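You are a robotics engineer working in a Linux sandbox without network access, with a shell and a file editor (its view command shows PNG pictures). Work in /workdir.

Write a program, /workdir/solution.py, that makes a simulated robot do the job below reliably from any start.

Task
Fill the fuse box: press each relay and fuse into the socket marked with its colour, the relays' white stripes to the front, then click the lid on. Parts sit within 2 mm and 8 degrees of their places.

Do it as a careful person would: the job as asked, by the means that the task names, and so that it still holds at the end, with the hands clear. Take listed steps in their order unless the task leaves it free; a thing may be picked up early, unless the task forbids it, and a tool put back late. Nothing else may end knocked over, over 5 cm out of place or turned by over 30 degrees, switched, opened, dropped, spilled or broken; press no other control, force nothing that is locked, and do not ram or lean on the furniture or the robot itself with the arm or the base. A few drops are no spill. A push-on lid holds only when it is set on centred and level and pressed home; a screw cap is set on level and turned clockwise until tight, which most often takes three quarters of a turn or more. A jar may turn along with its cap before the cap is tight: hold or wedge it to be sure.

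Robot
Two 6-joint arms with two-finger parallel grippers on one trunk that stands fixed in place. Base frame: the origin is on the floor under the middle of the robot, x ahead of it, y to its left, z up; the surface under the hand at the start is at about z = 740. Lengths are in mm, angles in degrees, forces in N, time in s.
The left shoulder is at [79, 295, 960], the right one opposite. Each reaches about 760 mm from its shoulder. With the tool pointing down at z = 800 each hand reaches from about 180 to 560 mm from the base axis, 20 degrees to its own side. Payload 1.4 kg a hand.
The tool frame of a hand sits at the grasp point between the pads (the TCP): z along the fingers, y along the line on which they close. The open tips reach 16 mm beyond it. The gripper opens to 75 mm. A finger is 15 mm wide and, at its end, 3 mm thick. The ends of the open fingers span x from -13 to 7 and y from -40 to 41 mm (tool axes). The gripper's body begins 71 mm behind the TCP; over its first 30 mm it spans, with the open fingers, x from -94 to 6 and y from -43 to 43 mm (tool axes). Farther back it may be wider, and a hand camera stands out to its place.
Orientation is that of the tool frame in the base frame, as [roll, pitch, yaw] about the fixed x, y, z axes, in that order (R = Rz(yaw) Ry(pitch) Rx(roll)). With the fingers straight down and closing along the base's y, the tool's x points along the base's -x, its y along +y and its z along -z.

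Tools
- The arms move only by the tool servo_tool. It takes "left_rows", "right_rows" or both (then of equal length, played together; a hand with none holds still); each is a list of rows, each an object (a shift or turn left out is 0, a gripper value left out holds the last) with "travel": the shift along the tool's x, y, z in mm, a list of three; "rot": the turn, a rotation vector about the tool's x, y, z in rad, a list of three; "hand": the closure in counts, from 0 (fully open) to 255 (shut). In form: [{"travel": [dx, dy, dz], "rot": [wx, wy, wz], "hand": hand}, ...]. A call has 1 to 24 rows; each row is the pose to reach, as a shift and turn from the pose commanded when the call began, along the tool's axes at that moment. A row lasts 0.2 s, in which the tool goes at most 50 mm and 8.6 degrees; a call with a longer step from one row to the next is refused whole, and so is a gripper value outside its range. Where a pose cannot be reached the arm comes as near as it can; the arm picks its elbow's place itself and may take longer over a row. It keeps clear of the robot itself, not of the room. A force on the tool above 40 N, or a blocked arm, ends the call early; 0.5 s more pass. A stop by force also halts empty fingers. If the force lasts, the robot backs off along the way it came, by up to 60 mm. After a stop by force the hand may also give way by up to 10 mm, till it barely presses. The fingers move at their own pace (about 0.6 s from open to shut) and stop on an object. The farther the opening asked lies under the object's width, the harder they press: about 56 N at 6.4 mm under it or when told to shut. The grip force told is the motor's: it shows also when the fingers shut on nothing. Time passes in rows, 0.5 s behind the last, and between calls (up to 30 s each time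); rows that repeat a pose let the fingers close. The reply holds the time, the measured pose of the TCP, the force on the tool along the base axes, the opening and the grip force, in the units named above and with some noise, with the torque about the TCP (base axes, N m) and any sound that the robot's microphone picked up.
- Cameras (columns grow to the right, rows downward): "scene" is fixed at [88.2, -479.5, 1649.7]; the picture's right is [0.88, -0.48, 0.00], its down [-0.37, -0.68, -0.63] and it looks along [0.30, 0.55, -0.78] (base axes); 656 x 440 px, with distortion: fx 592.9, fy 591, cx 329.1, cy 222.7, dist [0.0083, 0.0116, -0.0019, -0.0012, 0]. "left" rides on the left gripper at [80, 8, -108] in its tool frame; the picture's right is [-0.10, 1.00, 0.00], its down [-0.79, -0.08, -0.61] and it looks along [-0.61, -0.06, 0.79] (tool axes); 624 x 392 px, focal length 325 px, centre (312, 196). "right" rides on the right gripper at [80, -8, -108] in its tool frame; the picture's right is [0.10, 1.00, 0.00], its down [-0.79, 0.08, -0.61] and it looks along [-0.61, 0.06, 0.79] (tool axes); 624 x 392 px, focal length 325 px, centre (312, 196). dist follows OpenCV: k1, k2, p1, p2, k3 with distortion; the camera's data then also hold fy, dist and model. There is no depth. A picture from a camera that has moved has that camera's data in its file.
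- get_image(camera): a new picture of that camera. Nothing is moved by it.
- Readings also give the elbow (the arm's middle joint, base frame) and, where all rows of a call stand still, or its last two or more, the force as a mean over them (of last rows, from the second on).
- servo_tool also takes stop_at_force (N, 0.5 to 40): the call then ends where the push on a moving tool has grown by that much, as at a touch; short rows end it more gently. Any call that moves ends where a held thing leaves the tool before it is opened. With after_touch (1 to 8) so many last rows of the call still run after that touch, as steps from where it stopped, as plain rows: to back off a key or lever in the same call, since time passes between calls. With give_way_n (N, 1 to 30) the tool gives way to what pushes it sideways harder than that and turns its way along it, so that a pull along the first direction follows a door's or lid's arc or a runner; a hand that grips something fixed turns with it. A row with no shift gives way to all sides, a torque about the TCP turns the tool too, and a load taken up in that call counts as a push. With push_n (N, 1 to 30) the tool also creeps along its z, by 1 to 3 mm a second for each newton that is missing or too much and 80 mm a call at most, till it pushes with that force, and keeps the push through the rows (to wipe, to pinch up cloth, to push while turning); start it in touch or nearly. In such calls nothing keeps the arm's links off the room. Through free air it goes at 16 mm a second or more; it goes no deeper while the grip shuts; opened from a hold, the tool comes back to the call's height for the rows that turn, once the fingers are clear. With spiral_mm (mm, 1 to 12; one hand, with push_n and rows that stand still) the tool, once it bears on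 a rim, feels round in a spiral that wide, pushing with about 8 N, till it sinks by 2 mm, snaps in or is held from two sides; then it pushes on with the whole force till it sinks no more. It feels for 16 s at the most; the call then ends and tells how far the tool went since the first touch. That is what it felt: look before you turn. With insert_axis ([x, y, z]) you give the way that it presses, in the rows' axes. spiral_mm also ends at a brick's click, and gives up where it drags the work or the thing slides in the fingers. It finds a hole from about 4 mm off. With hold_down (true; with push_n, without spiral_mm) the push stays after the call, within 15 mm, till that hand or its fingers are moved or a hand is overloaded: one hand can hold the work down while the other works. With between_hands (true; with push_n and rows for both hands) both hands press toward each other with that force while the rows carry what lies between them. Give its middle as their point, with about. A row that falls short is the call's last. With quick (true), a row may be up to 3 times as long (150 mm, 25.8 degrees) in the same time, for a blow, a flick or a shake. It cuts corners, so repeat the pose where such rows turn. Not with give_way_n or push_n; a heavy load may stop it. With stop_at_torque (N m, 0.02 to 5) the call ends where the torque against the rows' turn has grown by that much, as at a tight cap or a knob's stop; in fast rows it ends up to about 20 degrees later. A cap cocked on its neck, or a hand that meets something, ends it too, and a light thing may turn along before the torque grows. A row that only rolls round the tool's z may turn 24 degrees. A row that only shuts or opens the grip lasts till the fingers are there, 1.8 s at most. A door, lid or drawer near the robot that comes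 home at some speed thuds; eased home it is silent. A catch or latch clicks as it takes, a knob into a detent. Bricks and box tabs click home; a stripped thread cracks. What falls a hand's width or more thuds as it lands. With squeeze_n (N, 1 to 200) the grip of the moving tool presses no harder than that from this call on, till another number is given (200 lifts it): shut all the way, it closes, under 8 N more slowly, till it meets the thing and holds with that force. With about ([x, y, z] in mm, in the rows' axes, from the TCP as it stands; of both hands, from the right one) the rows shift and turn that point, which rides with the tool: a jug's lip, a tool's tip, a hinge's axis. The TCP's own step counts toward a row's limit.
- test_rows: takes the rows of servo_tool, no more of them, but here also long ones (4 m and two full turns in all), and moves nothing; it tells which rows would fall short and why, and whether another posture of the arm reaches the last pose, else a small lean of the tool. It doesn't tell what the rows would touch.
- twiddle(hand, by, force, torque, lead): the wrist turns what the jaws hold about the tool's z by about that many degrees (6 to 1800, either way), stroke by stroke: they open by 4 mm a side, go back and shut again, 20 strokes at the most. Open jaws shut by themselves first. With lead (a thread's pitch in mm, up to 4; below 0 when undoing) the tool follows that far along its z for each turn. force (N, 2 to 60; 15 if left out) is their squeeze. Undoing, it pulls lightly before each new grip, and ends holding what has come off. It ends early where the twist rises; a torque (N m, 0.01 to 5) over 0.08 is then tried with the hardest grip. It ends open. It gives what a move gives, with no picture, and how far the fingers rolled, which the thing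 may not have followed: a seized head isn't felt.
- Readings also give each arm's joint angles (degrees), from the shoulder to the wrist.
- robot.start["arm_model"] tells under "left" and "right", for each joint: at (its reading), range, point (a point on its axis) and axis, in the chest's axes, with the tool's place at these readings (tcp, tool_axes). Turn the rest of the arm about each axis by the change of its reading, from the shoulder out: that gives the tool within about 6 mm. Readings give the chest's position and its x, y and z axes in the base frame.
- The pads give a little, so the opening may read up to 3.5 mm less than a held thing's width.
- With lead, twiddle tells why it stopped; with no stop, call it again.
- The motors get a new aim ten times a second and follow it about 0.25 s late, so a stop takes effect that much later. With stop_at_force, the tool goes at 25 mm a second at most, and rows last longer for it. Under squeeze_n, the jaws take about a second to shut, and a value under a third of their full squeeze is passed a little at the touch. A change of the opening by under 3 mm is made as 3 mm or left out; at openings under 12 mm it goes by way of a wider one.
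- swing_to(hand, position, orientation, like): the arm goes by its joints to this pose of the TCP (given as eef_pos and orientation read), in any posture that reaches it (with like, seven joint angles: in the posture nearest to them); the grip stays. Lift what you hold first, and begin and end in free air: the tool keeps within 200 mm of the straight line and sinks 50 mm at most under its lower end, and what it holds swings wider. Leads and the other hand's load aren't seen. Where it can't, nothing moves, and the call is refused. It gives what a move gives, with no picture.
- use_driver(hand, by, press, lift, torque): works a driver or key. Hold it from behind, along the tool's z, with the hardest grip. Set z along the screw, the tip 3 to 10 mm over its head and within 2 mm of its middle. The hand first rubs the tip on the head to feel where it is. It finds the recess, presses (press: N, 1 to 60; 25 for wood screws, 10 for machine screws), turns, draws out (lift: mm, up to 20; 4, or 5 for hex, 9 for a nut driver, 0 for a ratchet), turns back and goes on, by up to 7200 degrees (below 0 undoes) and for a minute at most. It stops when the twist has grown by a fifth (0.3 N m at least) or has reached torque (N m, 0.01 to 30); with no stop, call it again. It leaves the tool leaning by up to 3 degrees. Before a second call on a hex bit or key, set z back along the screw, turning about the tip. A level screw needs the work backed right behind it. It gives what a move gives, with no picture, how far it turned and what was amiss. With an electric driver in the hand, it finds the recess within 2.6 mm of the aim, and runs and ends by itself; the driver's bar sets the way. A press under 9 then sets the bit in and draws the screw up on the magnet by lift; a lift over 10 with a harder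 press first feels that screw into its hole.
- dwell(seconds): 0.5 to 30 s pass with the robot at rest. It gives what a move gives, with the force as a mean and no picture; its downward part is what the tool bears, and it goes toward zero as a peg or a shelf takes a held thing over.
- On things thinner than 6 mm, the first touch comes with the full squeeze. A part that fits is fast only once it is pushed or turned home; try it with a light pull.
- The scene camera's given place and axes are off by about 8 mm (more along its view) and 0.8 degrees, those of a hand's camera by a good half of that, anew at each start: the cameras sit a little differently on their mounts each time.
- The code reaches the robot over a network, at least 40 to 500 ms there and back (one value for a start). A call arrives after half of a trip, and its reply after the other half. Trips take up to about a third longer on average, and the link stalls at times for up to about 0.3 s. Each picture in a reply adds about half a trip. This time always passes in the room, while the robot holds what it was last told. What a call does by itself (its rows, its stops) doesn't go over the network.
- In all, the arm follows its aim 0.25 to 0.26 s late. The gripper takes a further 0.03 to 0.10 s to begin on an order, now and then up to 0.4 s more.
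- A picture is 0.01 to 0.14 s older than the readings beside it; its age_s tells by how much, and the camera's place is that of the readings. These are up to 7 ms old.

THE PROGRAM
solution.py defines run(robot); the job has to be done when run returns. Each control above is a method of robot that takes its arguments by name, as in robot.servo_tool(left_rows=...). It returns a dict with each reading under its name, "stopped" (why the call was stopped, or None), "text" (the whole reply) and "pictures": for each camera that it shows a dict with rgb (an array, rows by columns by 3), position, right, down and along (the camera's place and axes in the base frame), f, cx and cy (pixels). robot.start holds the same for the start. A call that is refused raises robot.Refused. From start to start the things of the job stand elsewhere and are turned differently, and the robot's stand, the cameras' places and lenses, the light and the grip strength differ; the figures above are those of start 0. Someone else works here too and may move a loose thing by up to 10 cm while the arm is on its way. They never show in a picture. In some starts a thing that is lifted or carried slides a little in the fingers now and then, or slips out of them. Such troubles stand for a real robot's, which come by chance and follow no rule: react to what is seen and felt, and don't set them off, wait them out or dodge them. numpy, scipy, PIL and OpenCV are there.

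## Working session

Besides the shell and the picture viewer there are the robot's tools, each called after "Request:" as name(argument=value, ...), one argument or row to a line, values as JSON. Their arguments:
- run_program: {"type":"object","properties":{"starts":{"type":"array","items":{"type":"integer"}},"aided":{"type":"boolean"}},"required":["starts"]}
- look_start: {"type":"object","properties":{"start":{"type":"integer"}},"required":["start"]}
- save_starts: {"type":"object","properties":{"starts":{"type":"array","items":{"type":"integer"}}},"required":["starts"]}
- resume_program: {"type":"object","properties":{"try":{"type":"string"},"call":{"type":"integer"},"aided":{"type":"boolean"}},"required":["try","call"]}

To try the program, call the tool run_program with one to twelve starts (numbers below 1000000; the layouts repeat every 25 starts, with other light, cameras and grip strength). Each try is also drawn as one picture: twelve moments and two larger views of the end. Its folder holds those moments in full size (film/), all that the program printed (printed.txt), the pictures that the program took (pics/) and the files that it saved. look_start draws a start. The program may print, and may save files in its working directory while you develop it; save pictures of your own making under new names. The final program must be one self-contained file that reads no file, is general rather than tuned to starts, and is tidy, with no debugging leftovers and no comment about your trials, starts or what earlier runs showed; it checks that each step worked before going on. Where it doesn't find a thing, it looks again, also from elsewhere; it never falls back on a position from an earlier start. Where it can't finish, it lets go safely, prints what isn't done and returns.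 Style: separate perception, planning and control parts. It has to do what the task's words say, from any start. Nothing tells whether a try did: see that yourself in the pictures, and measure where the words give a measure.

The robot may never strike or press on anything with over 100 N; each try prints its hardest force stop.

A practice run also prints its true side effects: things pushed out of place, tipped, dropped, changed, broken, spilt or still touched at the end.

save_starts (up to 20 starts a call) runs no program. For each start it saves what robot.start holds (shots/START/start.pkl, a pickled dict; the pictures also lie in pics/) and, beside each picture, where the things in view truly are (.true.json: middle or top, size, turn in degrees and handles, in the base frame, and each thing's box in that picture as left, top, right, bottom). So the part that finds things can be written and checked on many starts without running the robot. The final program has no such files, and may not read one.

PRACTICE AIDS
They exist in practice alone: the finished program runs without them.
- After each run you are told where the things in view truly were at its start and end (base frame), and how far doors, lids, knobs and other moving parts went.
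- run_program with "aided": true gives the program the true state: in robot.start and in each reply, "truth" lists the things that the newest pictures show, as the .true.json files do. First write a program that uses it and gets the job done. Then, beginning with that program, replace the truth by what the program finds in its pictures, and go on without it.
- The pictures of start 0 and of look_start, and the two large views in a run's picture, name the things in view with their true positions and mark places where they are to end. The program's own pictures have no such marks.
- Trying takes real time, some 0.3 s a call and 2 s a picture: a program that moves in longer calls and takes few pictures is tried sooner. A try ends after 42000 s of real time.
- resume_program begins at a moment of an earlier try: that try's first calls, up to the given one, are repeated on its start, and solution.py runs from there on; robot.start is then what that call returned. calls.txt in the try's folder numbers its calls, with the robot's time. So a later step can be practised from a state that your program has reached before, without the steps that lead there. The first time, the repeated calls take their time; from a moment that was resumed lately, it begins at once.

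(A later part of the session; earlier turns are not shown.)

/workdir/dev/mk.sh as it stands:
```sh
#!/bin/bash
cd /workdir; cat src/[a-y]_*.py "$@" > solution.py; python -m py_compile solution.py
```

```bash
cd /workdir && cat src/k_plan.py src/l_regrasp.py src/m_arm.py
```

```text
# ======================================================================================
# Planning: grasps, views and the order of the parts
# ======================================================================================

TRAVEL_Z, LID_TRAVEL_Z, LOWEST_VIEW_Z = 860.0, 882.0, 830.0
ROOM, FAIR_ROOM, LEAST_ROOM = 36.0, 15.0, 3.0
# The hand's leans, the best first. The extra ones reach more, but are no good for work at the box.
LEANS, EXTRA_LEANS = (20, 24, 28, 32, 36, 16, 12, 8), (0, 41, -8, 46, -16)
LID_LEANS = range(26, 63, 4)


def hands_meet(first, second):
    """Whether two hands at these poses would be in each other's way."""
    sides = [apply(tool, [TIPS[:3, 3], WRIST])[:, 1] for tool in (first, second)]
    return np.abs(sides[0][:, None] - sides[1]).min() < 330


def grasp_of(kind, lean):
    """The tool in a part's frame: the fingertips end a little above its underside."""
    return hand_pose((0, 0, 22.5 if kind is Relay else 21.5), 0, lean)


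def lid_grasp(lean):
    """The tool in the lid's frame: the fingertips are on the ends of the handle."""
    return hand_pose((-5, 0, 19.5), 0, lean)


def room_at(arm, tools, height=TRAVEL_Z):
    """The least joint margin at these poses and on the way up from them."""
    return min(arm.margin(each) for tool in tools for each in (tool, raised(tool, height)))


def choose_lean(room_with, leans, enough):
    """The first lean that leaves enough room, else the one that leaves the most; and that room."""
    options = []
    for lean in leans:
        options.append((room_with(lean), lean))
        if options[-1][0] >= enough:
            break
    return max(options)[::-1]


def viewpoint(arm, target, distance):
    """A pose from which a point shows clear of the fingers; None where the arm reaches none."""
    out = target - arm.linkage.points[0]
    ahead = arm.mount[:3, 3] + distance * turn_about(-Y * 21) @ Z
    for lean in (0, 10, 20, 30, 38, -10, -20):
        for share in (0, 0.5, 1):
            turn = hand_pose((0, 0, 0), share * np.degrees(np.arctan2(out[1], out[0])), lean)
            tool = raised(shifted(turn, target - apply(turn, ahead)), LOWEST_VIEW_Z)
            if room_at(arm, [tool]) > 12:
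                return tool
    return None


def search_targets(arm, near):
    """Points to look at for a thing: where it is expected, around there, then all the bench on that arm's side."""
    side = 1 if arm.side == "left" else -1
    bench = [np.array([x, side * y, near[2]]) for x in (380, 560) for y in (0, 200, 400)]
    around = [near + shift for shift in (0 * X, 70 * side * Y, -50 * X, -70 * side * Y, 50 * X)]
    return around[:2] + sorted(around[2:] + bench, key=lambda point: np.linalg.norm(point - near))


class Carry(namedtuple("Carry", "arm source socket lean room")):
    """One arm takes a part from one seat to another."""

    @property
    def ease(self):
        return min(self.room, ROOM) - 0.3 * abs(self.lean - LEANS[0])


class Router:
    """The parts' ways to their sockets. Where no arm reaches both ends well, a part rests in free seats between."""
    COST_OF_RESTS, COST_OF_SLOT = (0, 3, 15), 9

    def __init__(self, arms, box, holders):
        self.arms, self.box, self.holders = arms, box, holders
        self.room, self.carry = cache(self.room), cache(self.carry)

    def room(self, arm, seat, lean):
        return room_at(arm, [seat.pose(arm) @ grasp_of(seat.kind, lean)])

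    def carry(self, source, socket, leans=LEANS, enough=ROOM):
        """The easier carry of the two arms'."""
        def carry_of(arm):
            return Carry(arm, source, socket, *choose_lean(
                lambda lean: min(self.room(arm, source, lean), self.room(arm, socket, lean)), leans, enough))

        return max(map(carry_of, self.arms), key=lambda carry: carry.ease)

    def worth(self, route):
        slots = sum(carry.socket.thing is not self.box for carry in route)
        return min(carry.ease for carry in route) - self.COST_OF_RESTS[len(route) - 1] - self.COST_OF_SLOT * slots

    def first_carry(self, source, socket):
        """The first carry of the best way from a seat to a socket; None where there is no way."""
        direct = self.carry(source, socket)
        if direct.room >= ROOM - (14 if source.thing is self.box else 6):
            return direct
        stops = [seat for thing in (self.box, *self.holders) for seat in thing.seats
                 if seat.kind is socket.kind and seat.free and seat is not socket]
        routes = ([self.carry(*ends) for ends in pairwise((source, *rests, socket))]
                  for count in range(len(self.COST_OF_RESTS)) for rests in permutations(stops, count))
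        ways = [route for route in routes if min(carry.room for carry in route) > LEAST_ROOM]
        return max(ways, key=self.worth)[0] if ways else None

    def next_carry(self):
        """The next carry, or None. Parts that rest in the box come first, and so do sockets far from their holder."""
        sides = {holder.kind: holder.latest[1, 3] for holder in self.holders}
        sockets = sorted(self.box.seats, key=lambda seat: -abs(seat.pose(self.arms[0])[1, 3] - sides[seat.kind]))
        for thing, socket in product((self.box, *self.holders), sockets):
            carries = filter(None, (self.first_carry(source, socket) for source in thing.seats if socket.takes(source)))
            if carry := max(carries, key=lambda carry: carry.ease, default=None):
                return carry
        return None

    def stranded(self):
        """A carry that only lifts a part which a socket asks for, for when no way by seats is left; or None."""
        lifts = (self.carry(source, source, LEANS + EXTRA_LEANS, FAIR_ROOM)
                 for thing in (self.box, *self.holders) for source in thing.seats
                 if any(socket.takes(source) for socket in self.box.seats))
        return next((lift for lift in lifts if lift.room > LEAST_ROOM), None)


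class LidCarry(namedtuple("LidCarry", "arm end lean room")):
    """One arm takes the lid to a pose. The more the hand leans, the less its camera sees of what is below."""

    @property
    def ease(self):
        return min(self.room, ROOM) - 1.5 * (self.lean - LID_LEANS[0])


def lid_carry(arm, start, end):
    """An arm's easiest carry of the lid from one pose to another."""
    best = None
    for lean in LID_LEANS:
        carry = LidCarry(arm, end, lean, room_at(arm, [start, end] @ lid_grasp(lean), LID_TRAVEL_Z))
        best = carry if best is None or carry.ease > best.ease else best
        if carry.room >= ROOM:
            break
    return best


def lid_rests(obstacles, box, lid):
    """The clear poses for the lid on the bench beside the box, the nearest to its last one first."""
    home, half = box.latest @ LID_HOME, lid.body()[0].half
    rim = [(x * half[0], y * half[1], -LID_HEIGHT) for x, y in product(np.linspace(-1, 1, 21), repeat=2)]
    places = [shifted(home, (x, y, BENCH_Z + LID_HEIGHT - home[2, 3]))
              for x, y in product(range(-50, 111, 20), range(-500, 501, 20))]
    return (place for place in sorted(places, key=lambda place: np.linalg.norm((place - lid.latest)[:3, 3]))
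            if obstacles.distance(apply(place, rim)).min() > 12)


def plan_lid(arms, obstacles, box, lid):
    """The lid's carry onto the box; and one to a rest on the bench if that makes it much easier, else None."""
    direct = max((lid_carry(arm, lid.pose(arm), box.pose(arm) @ LID_HOME) for arm in arms), key=lambda each: each.ease)
    arm, home = direct.arm, direct.end
    wanted = min(lid_carry(arm, home, home).ease - 4, FAIR_ROOM + 8)
    if direct.ease > wanted - 8:
        return direct, None
    fetches = (lid_carry(arm, lid.pose(arm), rest) for rest in lid_rests(obstacles, box, lid)
               if lid_carry(arm, rest, home).ease > wanted)
    return direct, next((fetch for fetch in fetches if fetch.room > 0), None)


def count_parts(box, holders):
    """By kind and colour: the parts that a socket asks for and no seat holds, and those that no socket asks for."""
    wanted = Counter((seat.kind, seat.label) for seat in box.seats)
    held = Counter((seat.kind, seat.holds) for thing in (box, *holders) for seat in thing.seats if seat.holds)
    return list(wanted - held), list(held - wanted)


# ======================================================================================
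# Planning: how a fallen part gets into a socket
# ======================================================================================

def filled(corners):
    """Points all through the hull of some corners."""
    corners = np.array(corners, float)
    return np.unique(np.linspace(corners[:, None], corners[None], 5).reshape(-1, 3), axis=0)


LEAST_LEEWAY = 4.0
FINGER_POINTS = filled([*FINGER_OUTLINE, FINGER_PAD[3]])
HAND_POINTS = np.r_[filled(HAND_CORNERS[:8]), filled(np.r_[HAND_CORNERS[8:], WRIST + CORNER_SIGNS * 35])]


class Obstacles:
    """The things on the bench, as blocks."""

    def __init__(self, things):
        self.blocks = [(inverse(thing.latest @ piece.pose), piece.half)
                       for thing in things for piece in thing.pieces() if isinstance(piece, Block)]

    def distance(self, points):
        """How far each point is from the nearest block; below 0 inside one."""
        beyond = np.array([np.abs(apply(back, points)) - half for back, half in self.blocks])
        return (np.linalg.norm(np.maximum(beyond, 0), axis=-1) + np.minimum(beyond.max(-1), 0)).min(0)

    def leeway(self, tool, gap, floor):
        """About how far the hand may be turned round its fingertips before it meets a block or the floor."""
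        hand = np.vstack([HAND_POINTS] + [on_finger(FINGER_POINTS, sign, gap) for sign in (-1, 1)])
        points, levers = apply(tool, hand), np.linalg.norm(hand - TIPS[:3, 3], axis=1)
        spare, low = points[:, 2] - floor, points[:, 2] < BENCH_Z + 110
        spare[low] = np.minimum(spare[low], self.distance(points[low]))
        return np.degrees(np.min((spare + 3) / levers))

    def free_spot(self, y):
        """A clear point of the bench's front, near a given y."""
        grid = np.array([(x, y + side, BENCH_Z) for x in range(330, 451, 20) for side in range(-160, 161, 20)])
        merit = np.minimum(self.distance(grid), 90) - 0.25 * np.linalg.norm(grid - (380, y, BENCH_Z), axis=1)
        return grid[merit.argmax()]


def stray_grips(kind):
    """The tool's poses in a part's frame that hold it by two opposite sides, each with the width held."""
    reach = inverse(TIPS) @ pose(Z * min(kind.width / 2 - 4, 6))
    return [(hand_pose(Z * kind.height / 2, yaw, lean) @ reach, kind.length if yaw % 180 else kind.width)
            for yaw in (0, 90, 180, 270) for lean in np.arange(0, 360, 7.5)]


class Regrasp:
    """The best way of a stray part into a free socket, by way of other rests on the bench where need be.

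    A hold is an arm with the number of a grip. A way's worth is its least room, less a cost for each move.
    """

    def __init__(self, arms, seats, obstacles, stray, move_cost):
        self.arms, self.obstacles, self.kind, self.grips = arms, obstacles, stray.kind, stray_grips(stray.kind)
        self.start, self.floor, self.rooms, self.ends = stray.latest @ stray.local, stray.latest[2, 3], {}, {}
        self.here = self.holds(self.start, self.floor)
        for seat in seats:
            if seat.kind is self.kind and seat.free:
                self.offer(self.holds(seat.thing.latest @ seat.local(-2)), ROOM if seat.label else LEAST_ROOM, seat)
        if self.here and self.worth(self.here) < ROOM - move_cost:
            rests = [(self.holds(place), place) for place in self.rests()]
            for holds, place in rests * 4:
                self.offer(holds, self.worth(holds) - move_cost, place)

    def first_move(self, misses):
        """The arm, the grip, its width and the socket or pose to go to; None where there is no way.

        It favours grips with leeway, and those unlike the tool's poses at which the fingers have missed.
        """
        def merit(hold):
            grip, width = self.grips[hold[1]]
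            tool = self.start @ grip
            alike = sum(steps_between(tool, miss, 30, 12) < 1 for miss in misses)
            leeway = self.obstacles.leeway(tool, width + 12, self.floor)
            return self.worth({hold: self.here[hold]}) + 0.5 * min(leeway, 16) - 6 * alike

        hold = max((hold for hold in self.here if hold in self.ends), key=merit, default=None)
        return hold and (hold[0], *self.grips[hold[1]], self.ends[hold][1])

    def rests(self):
        """The poses in which the part stays on a free spot; a fuse doesn't stand on its pins."""
        turns = [UPRIGHT, *ON_SIDE] if self.kind is Relay else ON_SIDE[::2]
        spots = [self.obstacles.free_spot(y) for y in (-150, 0, 150)]
        return [level_pose(spot, yaw) @ resting(self.kind, turn)
                for spot, yaw, turn in product(spots, range(0, 360, 30), turns)]

    def room(self, arm, tool):
        key = arm.side, *np.round(np.r_[tool[:3, 3] / 25, tool[:3, :2].ravel() * 20] + 0.01)
        if key not in self.rooms:
            self.rooms[key] = room_at(arm, [tool])
        return self.rooms[key]

    def holds(self, place, floor=BENCH_Z):
        """The room of each hold in which the part can be taken or left at a pose."""
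        holds = {}
        for number, (grip, width) in enumerate(self.grips):
            tool = place @ grip
            if tool[2, 2] < -0.69 and abs(tool[2, 1]) < 0.1:
                rooms = {(arm, number): self.room(arm, tool) for arm in self.arms}
                if max(rooms.values()) > LEAST_ROOM and self.obstacles.leeway(tool, width + 12, floor) > LEAST_LEEWAY:
                    holds.update({hold: room for hold, room in rooms.items() if room > LEAST_ROOM})
        return holds

    def offer(self, holds, worth, end):
        """Note an end for each hold that knows no better one."""
        for hold, room in holds.items():
            if min(room, worth) > self.ends.get(hold, [-np.inf])[0]:
                self.ends[hold] = min(room, worth), end

    def worth(self, holds):
        """The worth of the best way that begins with one of these holds."""
        return max((min(room, self.ends[hold][0]) for hold, room in holds.items() if hold in self.ends),
                   default=-np.inf)


def bench_targets(near):
    """Points to look at that cover the bench, the nearest to a given one first."""
    grid = [np.array([x, y, BENCH_Z]) for x in (290, 420, 550, 680) for y in (-420, -130, 130, 420)]
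    return [np.r_[near[:2], BENCH_Z]] + sorted(grid, key=lambda point: np.linalg.norm(point - near))


def plan_drag(arms, obstacles, stray):
    """An arm, its pose in the stray's frame with the fingertips on the part, and a shift into the open; or None."""
    start = stray.latest[:3, 3]
    shifts = [turn_about(Z * angle) @ X * 70 for angle in range(0, 360, 15)]
    shift = max(shifts, key=lambda shift: min(*obstacles.distance(start + np.outer((0.5, 1), shift)), 45)
                - 0.25 * np.linalg.norm(start + shift - obstacles.free_spot(start[1] / 2)))
    top = start + Z * apply(stray.local, extent(stray.kind))[:, 2].max()
    options = []
    for arm, yaw, lean in product(arms, range(-75, 76, 15), (8, 16, 24, 32, 40)):
        tool = hand_pose(top, yaw, lean) @ inverse(TIPS)
        ends = [tool, shifted(tool, shift)]
        if all(obstacles.leeway(end, 0, start[2]) > LEAST_LEEWAY for end in ends):
            options.append((min(room_at(arm, ends), ROOM) - 0.1 * lean, arm, inverse(stray.latest) @ tool))
    room, arm, tool = max(options, key=lambda option: option[0], default=(0, None, None))
    return (arm, tool, shift) if room > 0 else None


# ======================================================================================
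# Control: one arm with its gripper and camera
# ======================================================================================

FULL_GAP = 75.0
TRUNK_FRONT = 180.0


class Setback(Exception):
    """A step didn't work."""


class Slip(Setback):
    """A hand has lost its load near a place."""

    def __init__(self, load, place):
        super().__init__(f"the {load.name} slipped out of the fingers")
        self.place = place


class Linkage:
    """The arm's joints, to tell which poses it reaches."""
    JOINTS, ELBOW = [0, 1, 3, 4, 5, 6], 2

    def __init__(self, start, side):
        model, chest = start["arm_model"][side], np.array(start["chest position"])
        self.rest, self.limits = np.array(model["at"])[self.JOINTS], np.array(model["range"])[self.JOINTS]
        self.points = np.array(model["point"])[self.JOINTS] + chest
        self.axes = unit(np.array(model["axis"])[self.JOINTS])
        self.tool = pose(model["tcp"] + chest, Rotation.from_matrix(np.array(model["tool_axes"]).T).as_matrix())

    def forward(self, angles):
        """The tool's pose and how it changes with each joint."""
        chain, points, axes = np.eye(4), [], []
        turns = turn_about(self.axes * (angles - self.rest)[:, None])
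        for point, axis, turn in zip(self.points, self.axes, turns):
            points.append(apply(chain, point))
            axes.append(chain[:3, :3] @ axis)
            chain = chain @ pose(point - turn @ point, turn)
        tool = chain @ self.tool
        return tool, np.c_[np.radians(np.cross(axes, tool[:3, 3] - points)), axes].T

    def angles(self, goal):
        """Joint angles that reach a pose, or None."""
        angles, scale = self.rest.copy(), np.array([1, 1, 1, 3, 3, 3])
        for _ in range(30):
            tool, jacobian = self.forward(angles)
            error, jacobian = np.concatenate(difference(tool, goal)) * scale, jacobian * scale[:, None]
            if np.linalg.norm(error) < 0.05:
                return angles
            change = np.linalg.solve(jacobian.T @ jacobian + 0.01 * np.eye(6), jacobian.T @ error)
            angles += change * min(1, 25 / np.abs(change).max())
        return None

    def margin(self, goal):
        """Degrees left to the nearest joint limit at a pose; below 0 where it isn't reached.

        It counts less near full stretch, where the elbow's angle buys little reach, and near or far across the trunk.
        """
        angles = self.angles(goal)
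        if angles is None:
            return -90.0
        bend = angles[self.ELBOW] - self.limits[self.ELBOW, 0]
        ahead = min((x - TRUNK_FRONT for x, y, _ in apply(goal, HAND_CORNERS) if abs(y) < 440), default=90)
        across = -goal[1, 3] * np.sign(self.points[0, 1])
        return min(*(angles - self.limits[:, 0]), *(self.limits[:, 1] - angles),
                   bend ** 2 / 42, 3 * ahead, (230 - across) / 2)

    def sweep(self, first, second):
        """Poses on the joints' own way from one pose to another, none lower than these."""
        start, end = self.angles(first), self.angles(second)
        if start is None or end is None:
            return []
        poses = [self.forward(start + share * (end - start))[0] for share in np.linspace(0, 1, 7)[1:-1]]
        return [raised(tool, min(first[2, 3], second[2, 3])) for tool in poses]


class Arm:
    """Poses here are believed ones: the readings, turned about the wrist by the sag seen in pictures."""

    def __init__(self, robot, side):
        self.robot, self.side = robot, side
        self.linkage = Linkage(robot.start, side)
        self.sag, self.load, self.clicked = 2.0 * Y, None, False
        self.take(robot.start)
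        self.trim()
        picture = robot.start["pictures"][side]
        self.balance = colour_balance(picture)
        view = View(picture, self.balance)
        self.told_mount, self.mount_fits = inverse(self.read) @ view.told, []
        self.calibrate(view)

    def calibrate(self, view):
        """Find the camera's place on the hand; the best of the first few pictures counts."""
        self.mount_fits.append(fit_fingers(view, self.told_mount, self.gap))
        self.mount = inverse(best_of(self.mount_fits).seen)

    def take(self, reply):
        """Note a reply's readings."""
        self.clicked |= any(word in str(reply.get("heard")) for word in ("snap", "click"))
        turn = Rotation.from_euler("xyz", reply[self.side + "_orientation"], degrees=True).as_matrix()
        self.read = pose(reply[self.side + "_eef_pos"], turn)
        self.gap, self.force = reply[self.side + "_finger_gap"], np.array(reply[self.side + "_ft_force"])

    def heading(self, tool):
        """The turn about the vertical from the base's x to the arm's plane."""
        out = apply(tool, WRIST) - self.linkage.points[0]
        return turn_about(Z * np.degrees(np.arctan2(out[1], out[0])))

    def sagged(self, tool, sign):
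        wrist, turn = apply(tool, WRIST), turn_about(sign * self.heading(tool) @ self.sag)
        return pose(wrist - turn @ wrist, turn) @ tool

    @property
    def tool(self):
        return self.sagged(self.read, 1)

    @property
    def goal(self):
        return self.sagged(self.aim, 1)

    @property
    def camera(self):
        return self.tool @ self.mount

    def margin(self, goal):
        return self.linkage.margin(self.sagged(goal, -1))

    def level_by(self, seen):
        """Learn the sag from the seen pose of a thing that is known to be level."""
        for _ in range(2):
            up = (self.camera @ seen)[:3, 2]
            self.sag += self.heading(self.read).T @ np.degrees(np.cross(up, Z))

    def look(self):
        """A view from the hand, with the hand and its load masked. An arm far off its aim may still be swinging."""
        if np.linalg.norm((self.aim - self.read)[:3, 3]) > 10:
            self.take(self.robot.dwell(seconds=2))
        view = View(self.robot.get_image(camera=self.side)["pictures"][self.side], self.balance)
        if len(self.mount_fits) < 4 and self.gap > FULL_GAP - 2:
            self.calibrate(view)
        cover_hand(view, self.mount, self.gap)
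        if self.load:
            self.load.track(self, view)
        return view

    def trim(self):
        """Take the command's present lead over the readings as the one to keep."""
        self.aim = self.read

    def play(self, goals, gap=None):
        """Go through poses, a row each, or more where one would be too long; true if nothing stopped the arm."""
        corners, poses = [self.aim] + [self.sagged(goal, -1) for goal in goals], []
        for last, corner in zip(corners, corners[1:]):
            count = int(steps_between(last, corner, 48, 8.2)) + 1
            poses += [between(last, corner, (row + 1) / count) for row in range(count)]
        for first in range(0, len(poses), 24):
            batch, before = poses[first:first + 24], self.tool
            steps = [inverse(self.aim) @ row for row in batch]
            rows = [{"travel": step[:3, 3].tolist(), "rot": np.radians(turn_vector(step)).tolist()} for step in steps]
            if gap is not None:
                for row in rows:
                    row["hand"] = int(round(np.clip(254 * (1 - gap / FULL_GAP), 0, 255))) if gap else 255
            reply = self.robot.servo_tool(**{self.side + "_rows": rows})
            self.take(reply)
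            self.aim = pose(batch[-1][:3, 3], turn_about(turn_vector(batch[-1])))
            stopped = reply["stopped"] or "out of reach" in reply["text"]
            if stopped:
                self.trim()
            if self.load and (self.gap < self.load.width - 4 or "left the tool" in str(stopped)):
                lost, self.load = self.load, None
                raise Slip(lost, between(before, self.tool, 0.6)[:3, 3])
            if stopped:
                return False
        return True

    def move(self, *goals, pace=35.0, gap=None, settle=1):
        """Go in straight lines through the goals, at most pace mm a row, and ease into the last."""
        corners = [self.goal, *goals]
        lengths = [steps_between(last, corner, pace, 6.5) for last, corner in zip(corners, corners[1:])]
        marks = np.r_[0, np.cumsum(lengths)]
        count = int(np.ceil(marks[-1])) + 2
        speeds = np.minimum(np.minimum(0.5 * np.arange(1, count + 1), 0.25 * 2.0 ** np.arange(count)[::-1]), 1)
        poses = []
        for way in np.cumsum(speeds) / speeds.sum() * marks[-1]:
            leg = min(np.searchsorted(marks, way), len(lengths)) - 1
            poses.append(between(corners[leg], corners[leg + 1], (way - marks[leg]) / lengths[leg]))
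        return self.play(poses + poses[-1:] * settle, gap)

    def grip(self, gap):
        return self.play([self.goal] * 2, gap)
```

```bash
cd /workdir && cat src/p_skills.py src/y_run.py
```

```text
# ======================================================================================
# Control: the steps of the job
# ======================================================================================

# A way to work pins into their holes: the part's tilt, how far it is drawn forward,
# how deep it is pressed meanwhile, and the ends of a sweep from side to side before that.
Entry = namedtuple("Entry", "tilt draw depth sweep")
AIMED, SWEPT = Entry(11.0, 7.0, 2.0, [0]), Entry(5.0, 5.0, 3.0, [0, -4, 4, -2, 0])
ENTRIES = [(AIMED, 2), (AIMED, 2), (SWEPT, 1.5), (SWEPT, 3.5), (AIMED, 3.5), (SWEPT, -0.5), (SWEPT, 1.5), (AIMED, 0.5),
           (SWEPT, 5), (SWEPT, -2), (SWEPT, 1.5)]


class Worker:
    def __init__(self, robot):
        self.robot, self.arms = robot, [Arm(robot, "left"), Arm(robot, "right")]
        self.box, self.holders, self.lid = Box(), [Holder(Relay), Holder(Fuse)], Lid()
        self.things = [self.box, *self.holders, self.lid]
        self.stray, self.left_at, self.misses, self.effort = None, None, [], Counter()

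    def holder_of(self, kind):
        return next(holder for holder in self.holders if holder.kind is kind)

    # Moving and looking

    def travel(self, arm, goal, gap=None, height=TRAVEL_Z):
        """Rise, cross over everything and come down to the goal, with the other hand out of the way."""
        for other in self.arms:
            if other is not arm and hands_meet(other.goal, goal):
                self.park(other)
        shift, turn = difference(arm.goal, goal)
        up, over = raised(arm.goal, height), raised(goal, height)
        if np.linalg.norm(turn) > 50:
            way = [up, *arm.linkage.sweep(up, over), over]
        else:
            way = [up, over] if np.linalg.norm(shift[:2]) > 12 or np.linalg.norm(turn) > 15 else []
        if not arm.move(*way, goal, gap=gap) and np.linalg.norm((arm.tool - goal)[:3, 3]) > 15:
            raise Setback(f"the {arm.side} hand was stopped on its way")

    def park(self, arm):
        rest = hand_pose((340, 430 if arm.side == "left" else -430, 930), 0, 10)
        if np.linalg.norm((arm.goal - rest)[:3, 3]) > 30:
            up = raised(arm.goal, TRAVEL_Z)
            arm.move(up, *arm.linkage.sweep(up, rest), rest)

    def nearest_arms(self, point):
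        return self.arms if point[1] > 0 else self.arms[::-1]

    def look_at(self, arm, target, distance=300.0):
        """A view of a point; None where the arm can't get one."""
        tool = viewpoint(arm, target, distance)
        if tool is None:
            return None
        self.travel(arm, tool, gap=FULL_GAP)
        return arm.look()

    def find(self, thing, arms=None, whole=True, distance=300.0):
        """Look for a thing from one place after another, till it is found and, if wanted, read in whole."""
        for arm in arms or self.nearest_arms(thing.latest[:3, 3]):
            found, targets = False, search_targets(arm, thing.pose(arm)[:3, 3])
            while targets:
                target = targets.pop(0)
                view = self.look_at(arm, target, distance)
                fit = view and thing.sight(arm, view, span=160 + np.linalg.norm(target - thing.pose(arm)[:3, 3]))
                if fit:
                    thing.read(view, fit)
                    if thing.known or not whole:
                        return
                    if not found:
                        found, targets = True, search_targets(arm, thing.pose(arm)[:3, 3])
        raise Setback(f"the {thing.name} wasn't found")

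    def survey(self):
        """Find and read whatever isn't known yet, or no longer."""
        for arm in self.arms:
            if arm.side not in self.box.sightings:
                self.find(self.box, [arm], whole=False)
        for thing in (self.box, *self.holders):
            needed = thing is self.box or any(seat.holds for seat in thing.seats)
            if not thing.known or (thing.lost and needed):
                self.find(thing)

    def read_again(self, kind):
        """Read the colours of a kind's labels and parts anew, each time from closer by."""
        self.effort[kind] += 1
        for thing in (self.box, self.holder_of(kind)):
            for seat in thing.seats:
                seat.unread = seat.kind is kind and not seat.done
            self.find(thing, distance=300.0 - 35 * self.effort[kind])

    # Taking hold and letting go

    def close_in(self, arm, thing, tool, gap, side=Z):
        """Come close to a pose from one side, both in a thing's frame, looking twice on the way; gives that pose."""
        thing.attend(arm)
        for height in (60, 26):
            before = thing.pose(arm) @ tool
            self.travel(arm, thing.pose(arm) @ shifted(tool, side * height), gap=gap)
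            if not thing.sight(arm, arm.look()):
                raise Setback(f"the {thing.name} isn't where it was")
            arm.trim()
            if np.linalg.norm((thing.pose(arm) @ tool - before)[:3, 3]) > height / 2.5:
                raise Setback(f"the {thing.name} has moved")
        return thing.pose(arm) @ tool

    def take(self, arm, thing, local, grasp, width, side=Z):
        """Grip what sits at local in a thing. Gives its pose in the tool frame, or None where the fingers missed it."""
        goal = self.close_in(arm, thing, local @ grasp, min(width + 16, FULL_GAP), side)
        if arm.move(goal, pace=5) and arm.tool[2, 3] - goal[2, 3] < 6:
            arm.grip(0)
            if abs(arm.gap - width + 1) < 3:
                return inverse(arm.tool) @ thing.pose(arm) @ local
        self.let_go(arm, width)
        return None

    def lift(self, arm, load):
        arm.load = load
        arm.move(shifted(arm.goal, Z * 22), pace=9, settle=0)

    def let_go(self, arm, width):
        arm.load, self.left_at = None, arm.tool[:3, 3]
        arm.grip(min(width + 15, FULL_GAP))
        arm.move(shifted(arm.goal, Z * 45), pace=14)

    def set_down(self, arm, place, height=TRAVEL_Z):
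        """Lower the load till it bears on the bench at a place, and let go."""
        tool = arm.load.tool_for(place)
        self.travel(arm, shifted(tool, Z * 20), height=height)
        arm.trim()
        arm.move(shifted(tool, -Z * 5), pace=5)
        self.let_go(arm, arm.load.width)

    def free_hands(self):
        """Lay down what the last step has left in a hand, on a free spot of the bench."""
        for arm in self.arms:
            if isinstance(arm.load, HeldPart):
                held = arm.tool @ arm.load.grip
                spot = Obstacles(self.things).free_spot(held[1, 3])
                self.set_down(arm, shifted(resting(arm.load.kind, held[:3, :3]), spot))
            elif arm.load:
                rests = (rest for rest in lid_rests(Obstacles([self.box, *self.holders]), self.box, self.lid)
                         if room_at(arm, [arm.load.tool_for(rest)], LID_TRAVEL_Z) > FAIR_ROOM)
                self.lay_lid(arm, next(rests, self.lid.pose(arm)))

    # Working at the box

    def line_up(self, arm, thing):
        """See the load and a thing in one picture, so that the next move sets one right to the other."""
        if not any(thing.sight(arm, arm.look(), span=span) for span in (40, 130)):
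            raise Setback(f"the {thing.name} doesn't show")
        arm.trim()

    def held_in(self, arm, thing):
        """The load's pose in a thing's frame, while it bears on that thing."""
        fit = thing.fit(arm, arm.look(), span=0)
        return inverse(fit.seen) @ inverse(arm.mount) @ arm.load.grip if fit else None

    def press(self, arm, travel):
        """Push straight down, harder and harder, on something that is travel short of home, till it clicks."""
        home = shifted(arm.goal, Z * (arm.tool[2, 3] - arm.goal[2, 3] - travel))
        for depth in range(12, 48, 5):
            if arm.clicked or not arm.move(shifted(home, -Z * depth), pace=4, settle=0) or arm.force[2] > 33:
                break
        arm.move(home, pace=8, settle=0)
        return arm.clicked

    # Relays and fuses

    def feel_pins(self, arm, socket):
        """Learn how deep the load sits in the fingers by setting its pins down beside their holes."""
        pins, before = socket.kind.pins, arm.goal
        above, down = (arm.load.tool_for(socket.pose(arm, pins + rise) @ pose(4.5 * Y)) for rise in (8, -5))
        arm.move(above, pace=8)
        self.line_up(arm, socket.thing)
        arm.move(down, pace=3)
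        place = self.held_in(arm, socket.thing)
        if place is not None:
            arm.load.grip = arm.load.grip @ pose(Z * (pins - place[2, 3]))
        arm.move(before, pace=8, settle=0)

    def try_entry(self, arm, socket, entry, behind, lead):
        """Set the front pins down behind their holes, then draw them in while the part comes upright.

        lead is how far the command runs ahead of the part during the draw. Gives the part's pose in the socket.
        """
        toe = pose((-0.4 * socket.kind.length, 0, -socket.kind.pins))

        def tool(depth, side=0.0, drawn=0.0, slant=1.0):
            shift = toe[:3, 3] * X + (*((behind, side) + drawn * lead), -depth)
            tilted = pose(shift, turn_about(-Y * slant * entry.tilt)) @ inverse(toe)
            return arm.load.tool_for(socket.pose(arm, 0) @ tilted)

        if arm.load.too_far_turned(arm, socket.pose(arm, 0)):
            raise Setback(f"the {arm.load.name} has turned in the fingers")
        arm.move(tool(-20), tool(-8), pace=8)
        self.line_up(arm, socket.thing)
        arm.clicked = False
        sides = [side for first, last in zip(entry.sweep, entry.sweep[1:])
                 for side in np.linspace(first, last, int(abs(last - first) / 1.2) + 2)[1:]]
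        shares, depth = (0.2, 0.4, 0.6, 0.8, 1, 1), entry.depth
        arm.play([tool(step) for step in (-6, -4, -2, 0, depth / 2, depth)]
                 + [tool(depth, side) for side in sides] + [tool(depth, 0, share) for share in shares]
                 + [tool(depth + (5 - depth) * share, 0, 1 - 0.55 * share ** 2, 1 - 1.125 * share) for share in shares]
                 + [tool(6, 0, 0.35, 0)] * 2)
        place = self.held_in(arm, socket.thing)
        return place if place is None else inverse(socket.local(0)) @ place

    def insert(self, arm, socket, home):
        """Get the held part's pins into a seat and, if it is to go home, press it till it clicks."""
        socket.thing.attend(arm)
        self.travel(arm, arm.load.tool_for(socket.pose(arm, socket.kind.pins + 26)))
        self.line_up(arm, socket.thing)
        entries = [(entry, behind) for entry, behind in ENTRIES if arm.load.tracked or entry is SWEPT]
        if socket.label and not arm.load.tracked:
            self.feel_pins(arm, socket)
        # The arm is softest across its own plane, so a straight draw needs a sideways lead.
        heading = yaw_of(arm.heading(arm.tool)) - yaw_of(socket.pose(arm))
        way = -np.array([1, np.tan(np.radians(np.clip(heading - 12 * np.sign(heading), -45, 45)))])
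        correction = np.zeros(2)
        for entry, behind in entries:
            place = self.try_entry(arm, socket, entry, behind, entry.draw * way + correction)
            off, rise = (np.zeros(2), socket.kind.pins) if place is None else (place[:2, 3], place[2, 3])
            pressing = home and arm.load.clearance > 1
            if rise < 9.8 or (pressing and rise < 10.7 and np.linalg.norm(off) < 1.3):
                socket.rise, socket.fast = rise, pressing and self.press(arm, rise)
                if socket.fast or not pressing:
                    return
            else:
                correction = np.clip(correction - 0.6 * off, -3, 3)
            clear = arm.load.tool_for(socket.pose(arm, socket.kind.pins + 6))
            arm.move(raised(arm.goal, clear[2, 3]), pace=5, settle=0)
            if rise > socket.kind.pins + 6:  # Something lies in the way.
                break
        socket.jams += 1
        raise Setback(f"the {arm.load.name} doesn't go into {socket}")

    def check_seat(self, arm, socket):
        """Measure how far the part in a socket stands above home; it is fast if it clicked and is down."""
        view = arm.look()
        fit = socket.thing.sight(arm, view, span=40, without=socket)
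        part = fit and socket.fit_part(view, fit, socket.holds)
        if part and part.support > 0.55:
            socket.rise = max((inverse(fit.seen) @ part.seen)[2, 3], 0)
            socket.fast &= socket.rise < 4
        if socket.fast:
            socket.rise = 0.0

    def seat(self, arm, socket, home=False):
        self.insert(arm, socket, home)
        socket.holds = arm.load.colour
        self.let_go(arm, arm.load.width)
        self.check_seat(arm, socket)

    def pick(self, carry):
        arm, source = carry.arm, carry.source
        kind, colour = source.kind, source.holds
        grip = self.take(arm, source.thing, source.local(), grasp_of(kind, carry.lean), kind.width)
        source.holds, source.rise, source.fast = None, 0.0, False
        if grip is None:
            raise Setback(f"the fingers missed the {colour} {kind.name}")
        self.lift(arm, HeldPart(kind, colour, kind.width, grip))

    def carry(self, carry):
        arm, source, socket = carry.arm, carry.source, carry.socket
        try:
            self.pick(carry)
            self.seat(arm, socket, home=arm.load.colour == socket.label)
        except Setback:
            if arm.load:
                self.seat(arm, source)
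            elif source.thing is not self.box:
                source.unread = True  # The part may be in its slot or not.
            raise

    # Parts that have fallen

    def scan(self, target, distance=300.0):
        """What the nearer arm sees around a point; None where it can't look there."""
        arm = self.nearest_arms(target)[0]
        view = self.look_at(arm, target, distance)
        return view and Scan(arm, view, self.things)

    def search(self, kind, colour):
        """Look over the bench for a missing part, closely at whatever may be it, till it shows in a seat or astray."""
        near, checked = self.holder_of(kind).latest[:3, 3] if self.left_at is None else self.left_at, []
        for target in bench_targets(near):
            wide = self.scan(target)
            if wide and wide.note_seat(kind, colour):
                return
            for spot in sorted(wide.spots(kind, colour) if wide else [], key=lambda spot: np.linalg.norm(spot - near)):
                if all(np.linalg.norm(spot - other) > 25 for other in checked):
                    checked.append(spot)
                    close = self.scan(spot, 200)
                    if close and close.note_seat(kind, colour):
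                        return
                    self.stray = close and close.identify(kind, colour, spot)
                    if self.stray:
                        return
        self.effort[kind, colour] += 12
        raise Setback(f"the {colour} {kind.name} wasn't found")

    def drag(self, stray, arm, tool, shift):
        """Draw a part that no grip fits into the open, with the shut fingertips on top of it."""
        goal = shifted(self.close_in(arm, stray, tool, 40), -Z * 6)
        arm.grip(0)
        arm.move(goal, pace=8)
        arm.move(shifted(goal, shift), pace=8)
        self.let_go(arm, 0)

    def regrasp(self, stray, arm, grasp, width, end):
        """Take the stray to a seat, or to a pose on the bench."""
        grip = self.take(arm, stray, stray.local, grasp, width)
        if grip is None:
            self.misses.append(stray.latest @ stray.local @ grasp)
            raise Setback(f"the fingers missed the {stray.name}")
        self.lift(arm, HeldPart(stray.kind, stray.colour, width, grip))
        if isinstance(end, Seat):
            self.seat(arm, end)
        else:
            self.set_down(arm, end)

    def recover(self, kind, colour):
        """Find a missing part or, once it is found, bring it one move nearer to a seat."""
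        self.effort[kind, colour] += 1
        if self.lid.lost:
            self.find(self.lid)
        stray, self.stray, obstacles = self.stray, None, Obstacles(self.things)
        if not stray or (stray.kind, stray.colour) != (kind, colour):
            return self.search(kind, colour)
        self.left_at = stray.latest[:3, 3]
        move_cost = 8 + 2 * self.effort[kind, colour]  # It grows, so that the part isn't moved to and fro.
        ways = Regrasp(self.arms, self.box.seats + self.holder_of(kind).seats, obstacles, stray, move_cost)
        if move := ways.first_move(self.misses):
            self.regrasp(stray, *move)
        elif drag := plan_drag(self.arms, obstacles, stray):
            self.drag(stray, *drag)
        else:
            self.effort[kind, colour] += 12
            raise Setback(f"the {stray.name} is out of reach")

    # The lid

    def lift_lid(self, carry):
        """A hand that leans far comes from the front, so that the lid stays in its sight."""
        side = Z - 0.8 * X * (carry.lean > 36)
        grip = self.take(carry.arm, self.lid, np.eye(4), lid_grasp(carry.lean), HANDLE[1], side)
        if grip is None:
            raise Setback("the fingers missed the lid's handle")
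        self.lift(carry.arm, HeldLid(grip))

    def lay_lid(self, arm, rest):
        self.set_down(arm, rest, LID_TRAVEL_Z)
        self.lid.keep(arm, rest)

    def centre_lid(self, arm):
        """Nudge the lid while it rides on the box's rim; true once it has sunk over the rim."""
        for _ in range(4):
            place = self.held_in(arm, self.box)
            if arm.clicked or place is None or np.abs((place - LID_HOME)[:3, 3]).max() < 5:
                return arm.clicked or place is not None
            nudge = LID_HOME @ inverse(level_pose((*place[:2, 3], LID_HOME[2, 3]), yaw_of(place)))
            arm.move(self.box.pose(arm) @ nudge @ inverse(self.box.pose(arm)) @ arm.goal, pace=2)
        return False

    def press_lid(self, arm):
        """Set the held lid on the box, centred and level, and press it till it clicks."""
        def tool(above):
            return arm.load.tool_for(shifted(self.box.pose(arm) @ LID_HOME, Z * above))

        rim = LID_HEIGHT - LID_HOME[2, 3]
        self.box.attend(arm)
        self.travel(arm, tool(rim + 36), height=LID_TRAVEL_Z)
        self.line_up(arm, self.box)
        for _ in range(4):
            arm.move(tool(rim + 8), pace=10)
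            self.line_up(arm, self.box)
            arm.clicked = False
            arm.move(tool(0), pace=3)
            if self.centre_lid(arm) and self.press(arm, 1.5):
                self.lid.fast = True
                self.let_go(arm, HANDLE[1])
                return
        raise Setback("the lid doesn't click on")

    def close_lid(self):
        """Put the lid on or, where it stands badly for that, bring it nearer first."""
        self.find(self.lid)
        direct, fetch = plan_lid(self.arms, Obstacles([self.box, *self.holders]), self.box, self.lid)
        if fetch:
            self.lift_lid(fetch)
            self.lay_lid(fetch.arm, fetch.end)
        elif direct.room > 0:
            self.lift_lid(direct)
            self.press_lid(direct.arm)
        else:
            raise Setback("the lid is out of reach")

    # The whole job

    def step(self):
        """Do the next thing that the job needs; false where there is nothing more that can be done."""
        self.free_hands()
        if self.lid.fast:
            return False
        self.survey()
        missing, spare = count_parts(self.box, self.holders)
        misread = [kind for kind, _ in missing if kind in dict(spare) and self.effort[kind] < 3]
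        router = Router(self.arms, self.box, self.holders)
        carry = router.next_carry()
        patience = 12 if carry and not carry.socket.jams else 40
        sought = [part for part in missing if self.effort[part] < patience]
        if misread:
            self.read_again(misread[0])
        elif sought:
            self.recover(*sought[0])
        elif carry:
            self.carry(carry)
        elif stranded := router.stranded():
            self.pick(stranded)  # The next step lays it on the bench, from where it goes on like a fallen part.
        elif all(seat.done for seat in self.box.seats):
            self.close_lid()
        else:
            return False
        return True

    def withdraw(self):
        self.free_hands()
        for arm in self.arms:
            self.park(arm)

    def undone(self):
        """What is left of the job, in words."""
        sockets = [f"{seat} isn't filled" for seat in self.box.seats if not seat.done]
        return sockets + ([] if self.lid.fast else ["the lid isn't on"])


# ======================================================================================
# Control: the job from start to end
# ======================================================================================

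MOST_STEPS, MOST_SETBACKS_IN_A_ROW = 120, 12


def attempt(worker, action):
    """The result of an action; None after a setback."""
    try:
        return action()
    except (Setback, worker.robot.Refused) as setback:
        print(f"Setback: {setback}.")
        if isinstance(setback, Slip):
            worker.left_at = setback.place
        return None


def run(robot):
    worker, setbacks = Worker(robot), 0
    for _ in range(MOST_STEPS):
        going = attempt(worker, worker.step)
        setbacks = setbacks + 1 if going is None else 0
        if going is False or setbacks == MOST_SETBACKS_IN_A_ROW:
            break
    attempt(worker, worker.withdraw)
    undone = worker.undone()
    print("Not done: " + "; ".join(undone) + "." if undone else "All relays and fuses are in and the lid is on.")
```

```bash
cd /workdir && dev/mk.sh && awk 'length>120' solution.py | wc -l && (python -m pyflakes solution.py 2>&1 | head) ; grep -n "truth\|open(\|dbg\|trace" solution.py | head; mkdir -p keep/src041 && cp src/*.py keep/src041/ && cp solution.py keep/solution041.py; md5sum solution.py
```

```text
0
python3.13: No module named pyflakes
8e76a44668fd7965265687b24873f5dd  solution.py
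```

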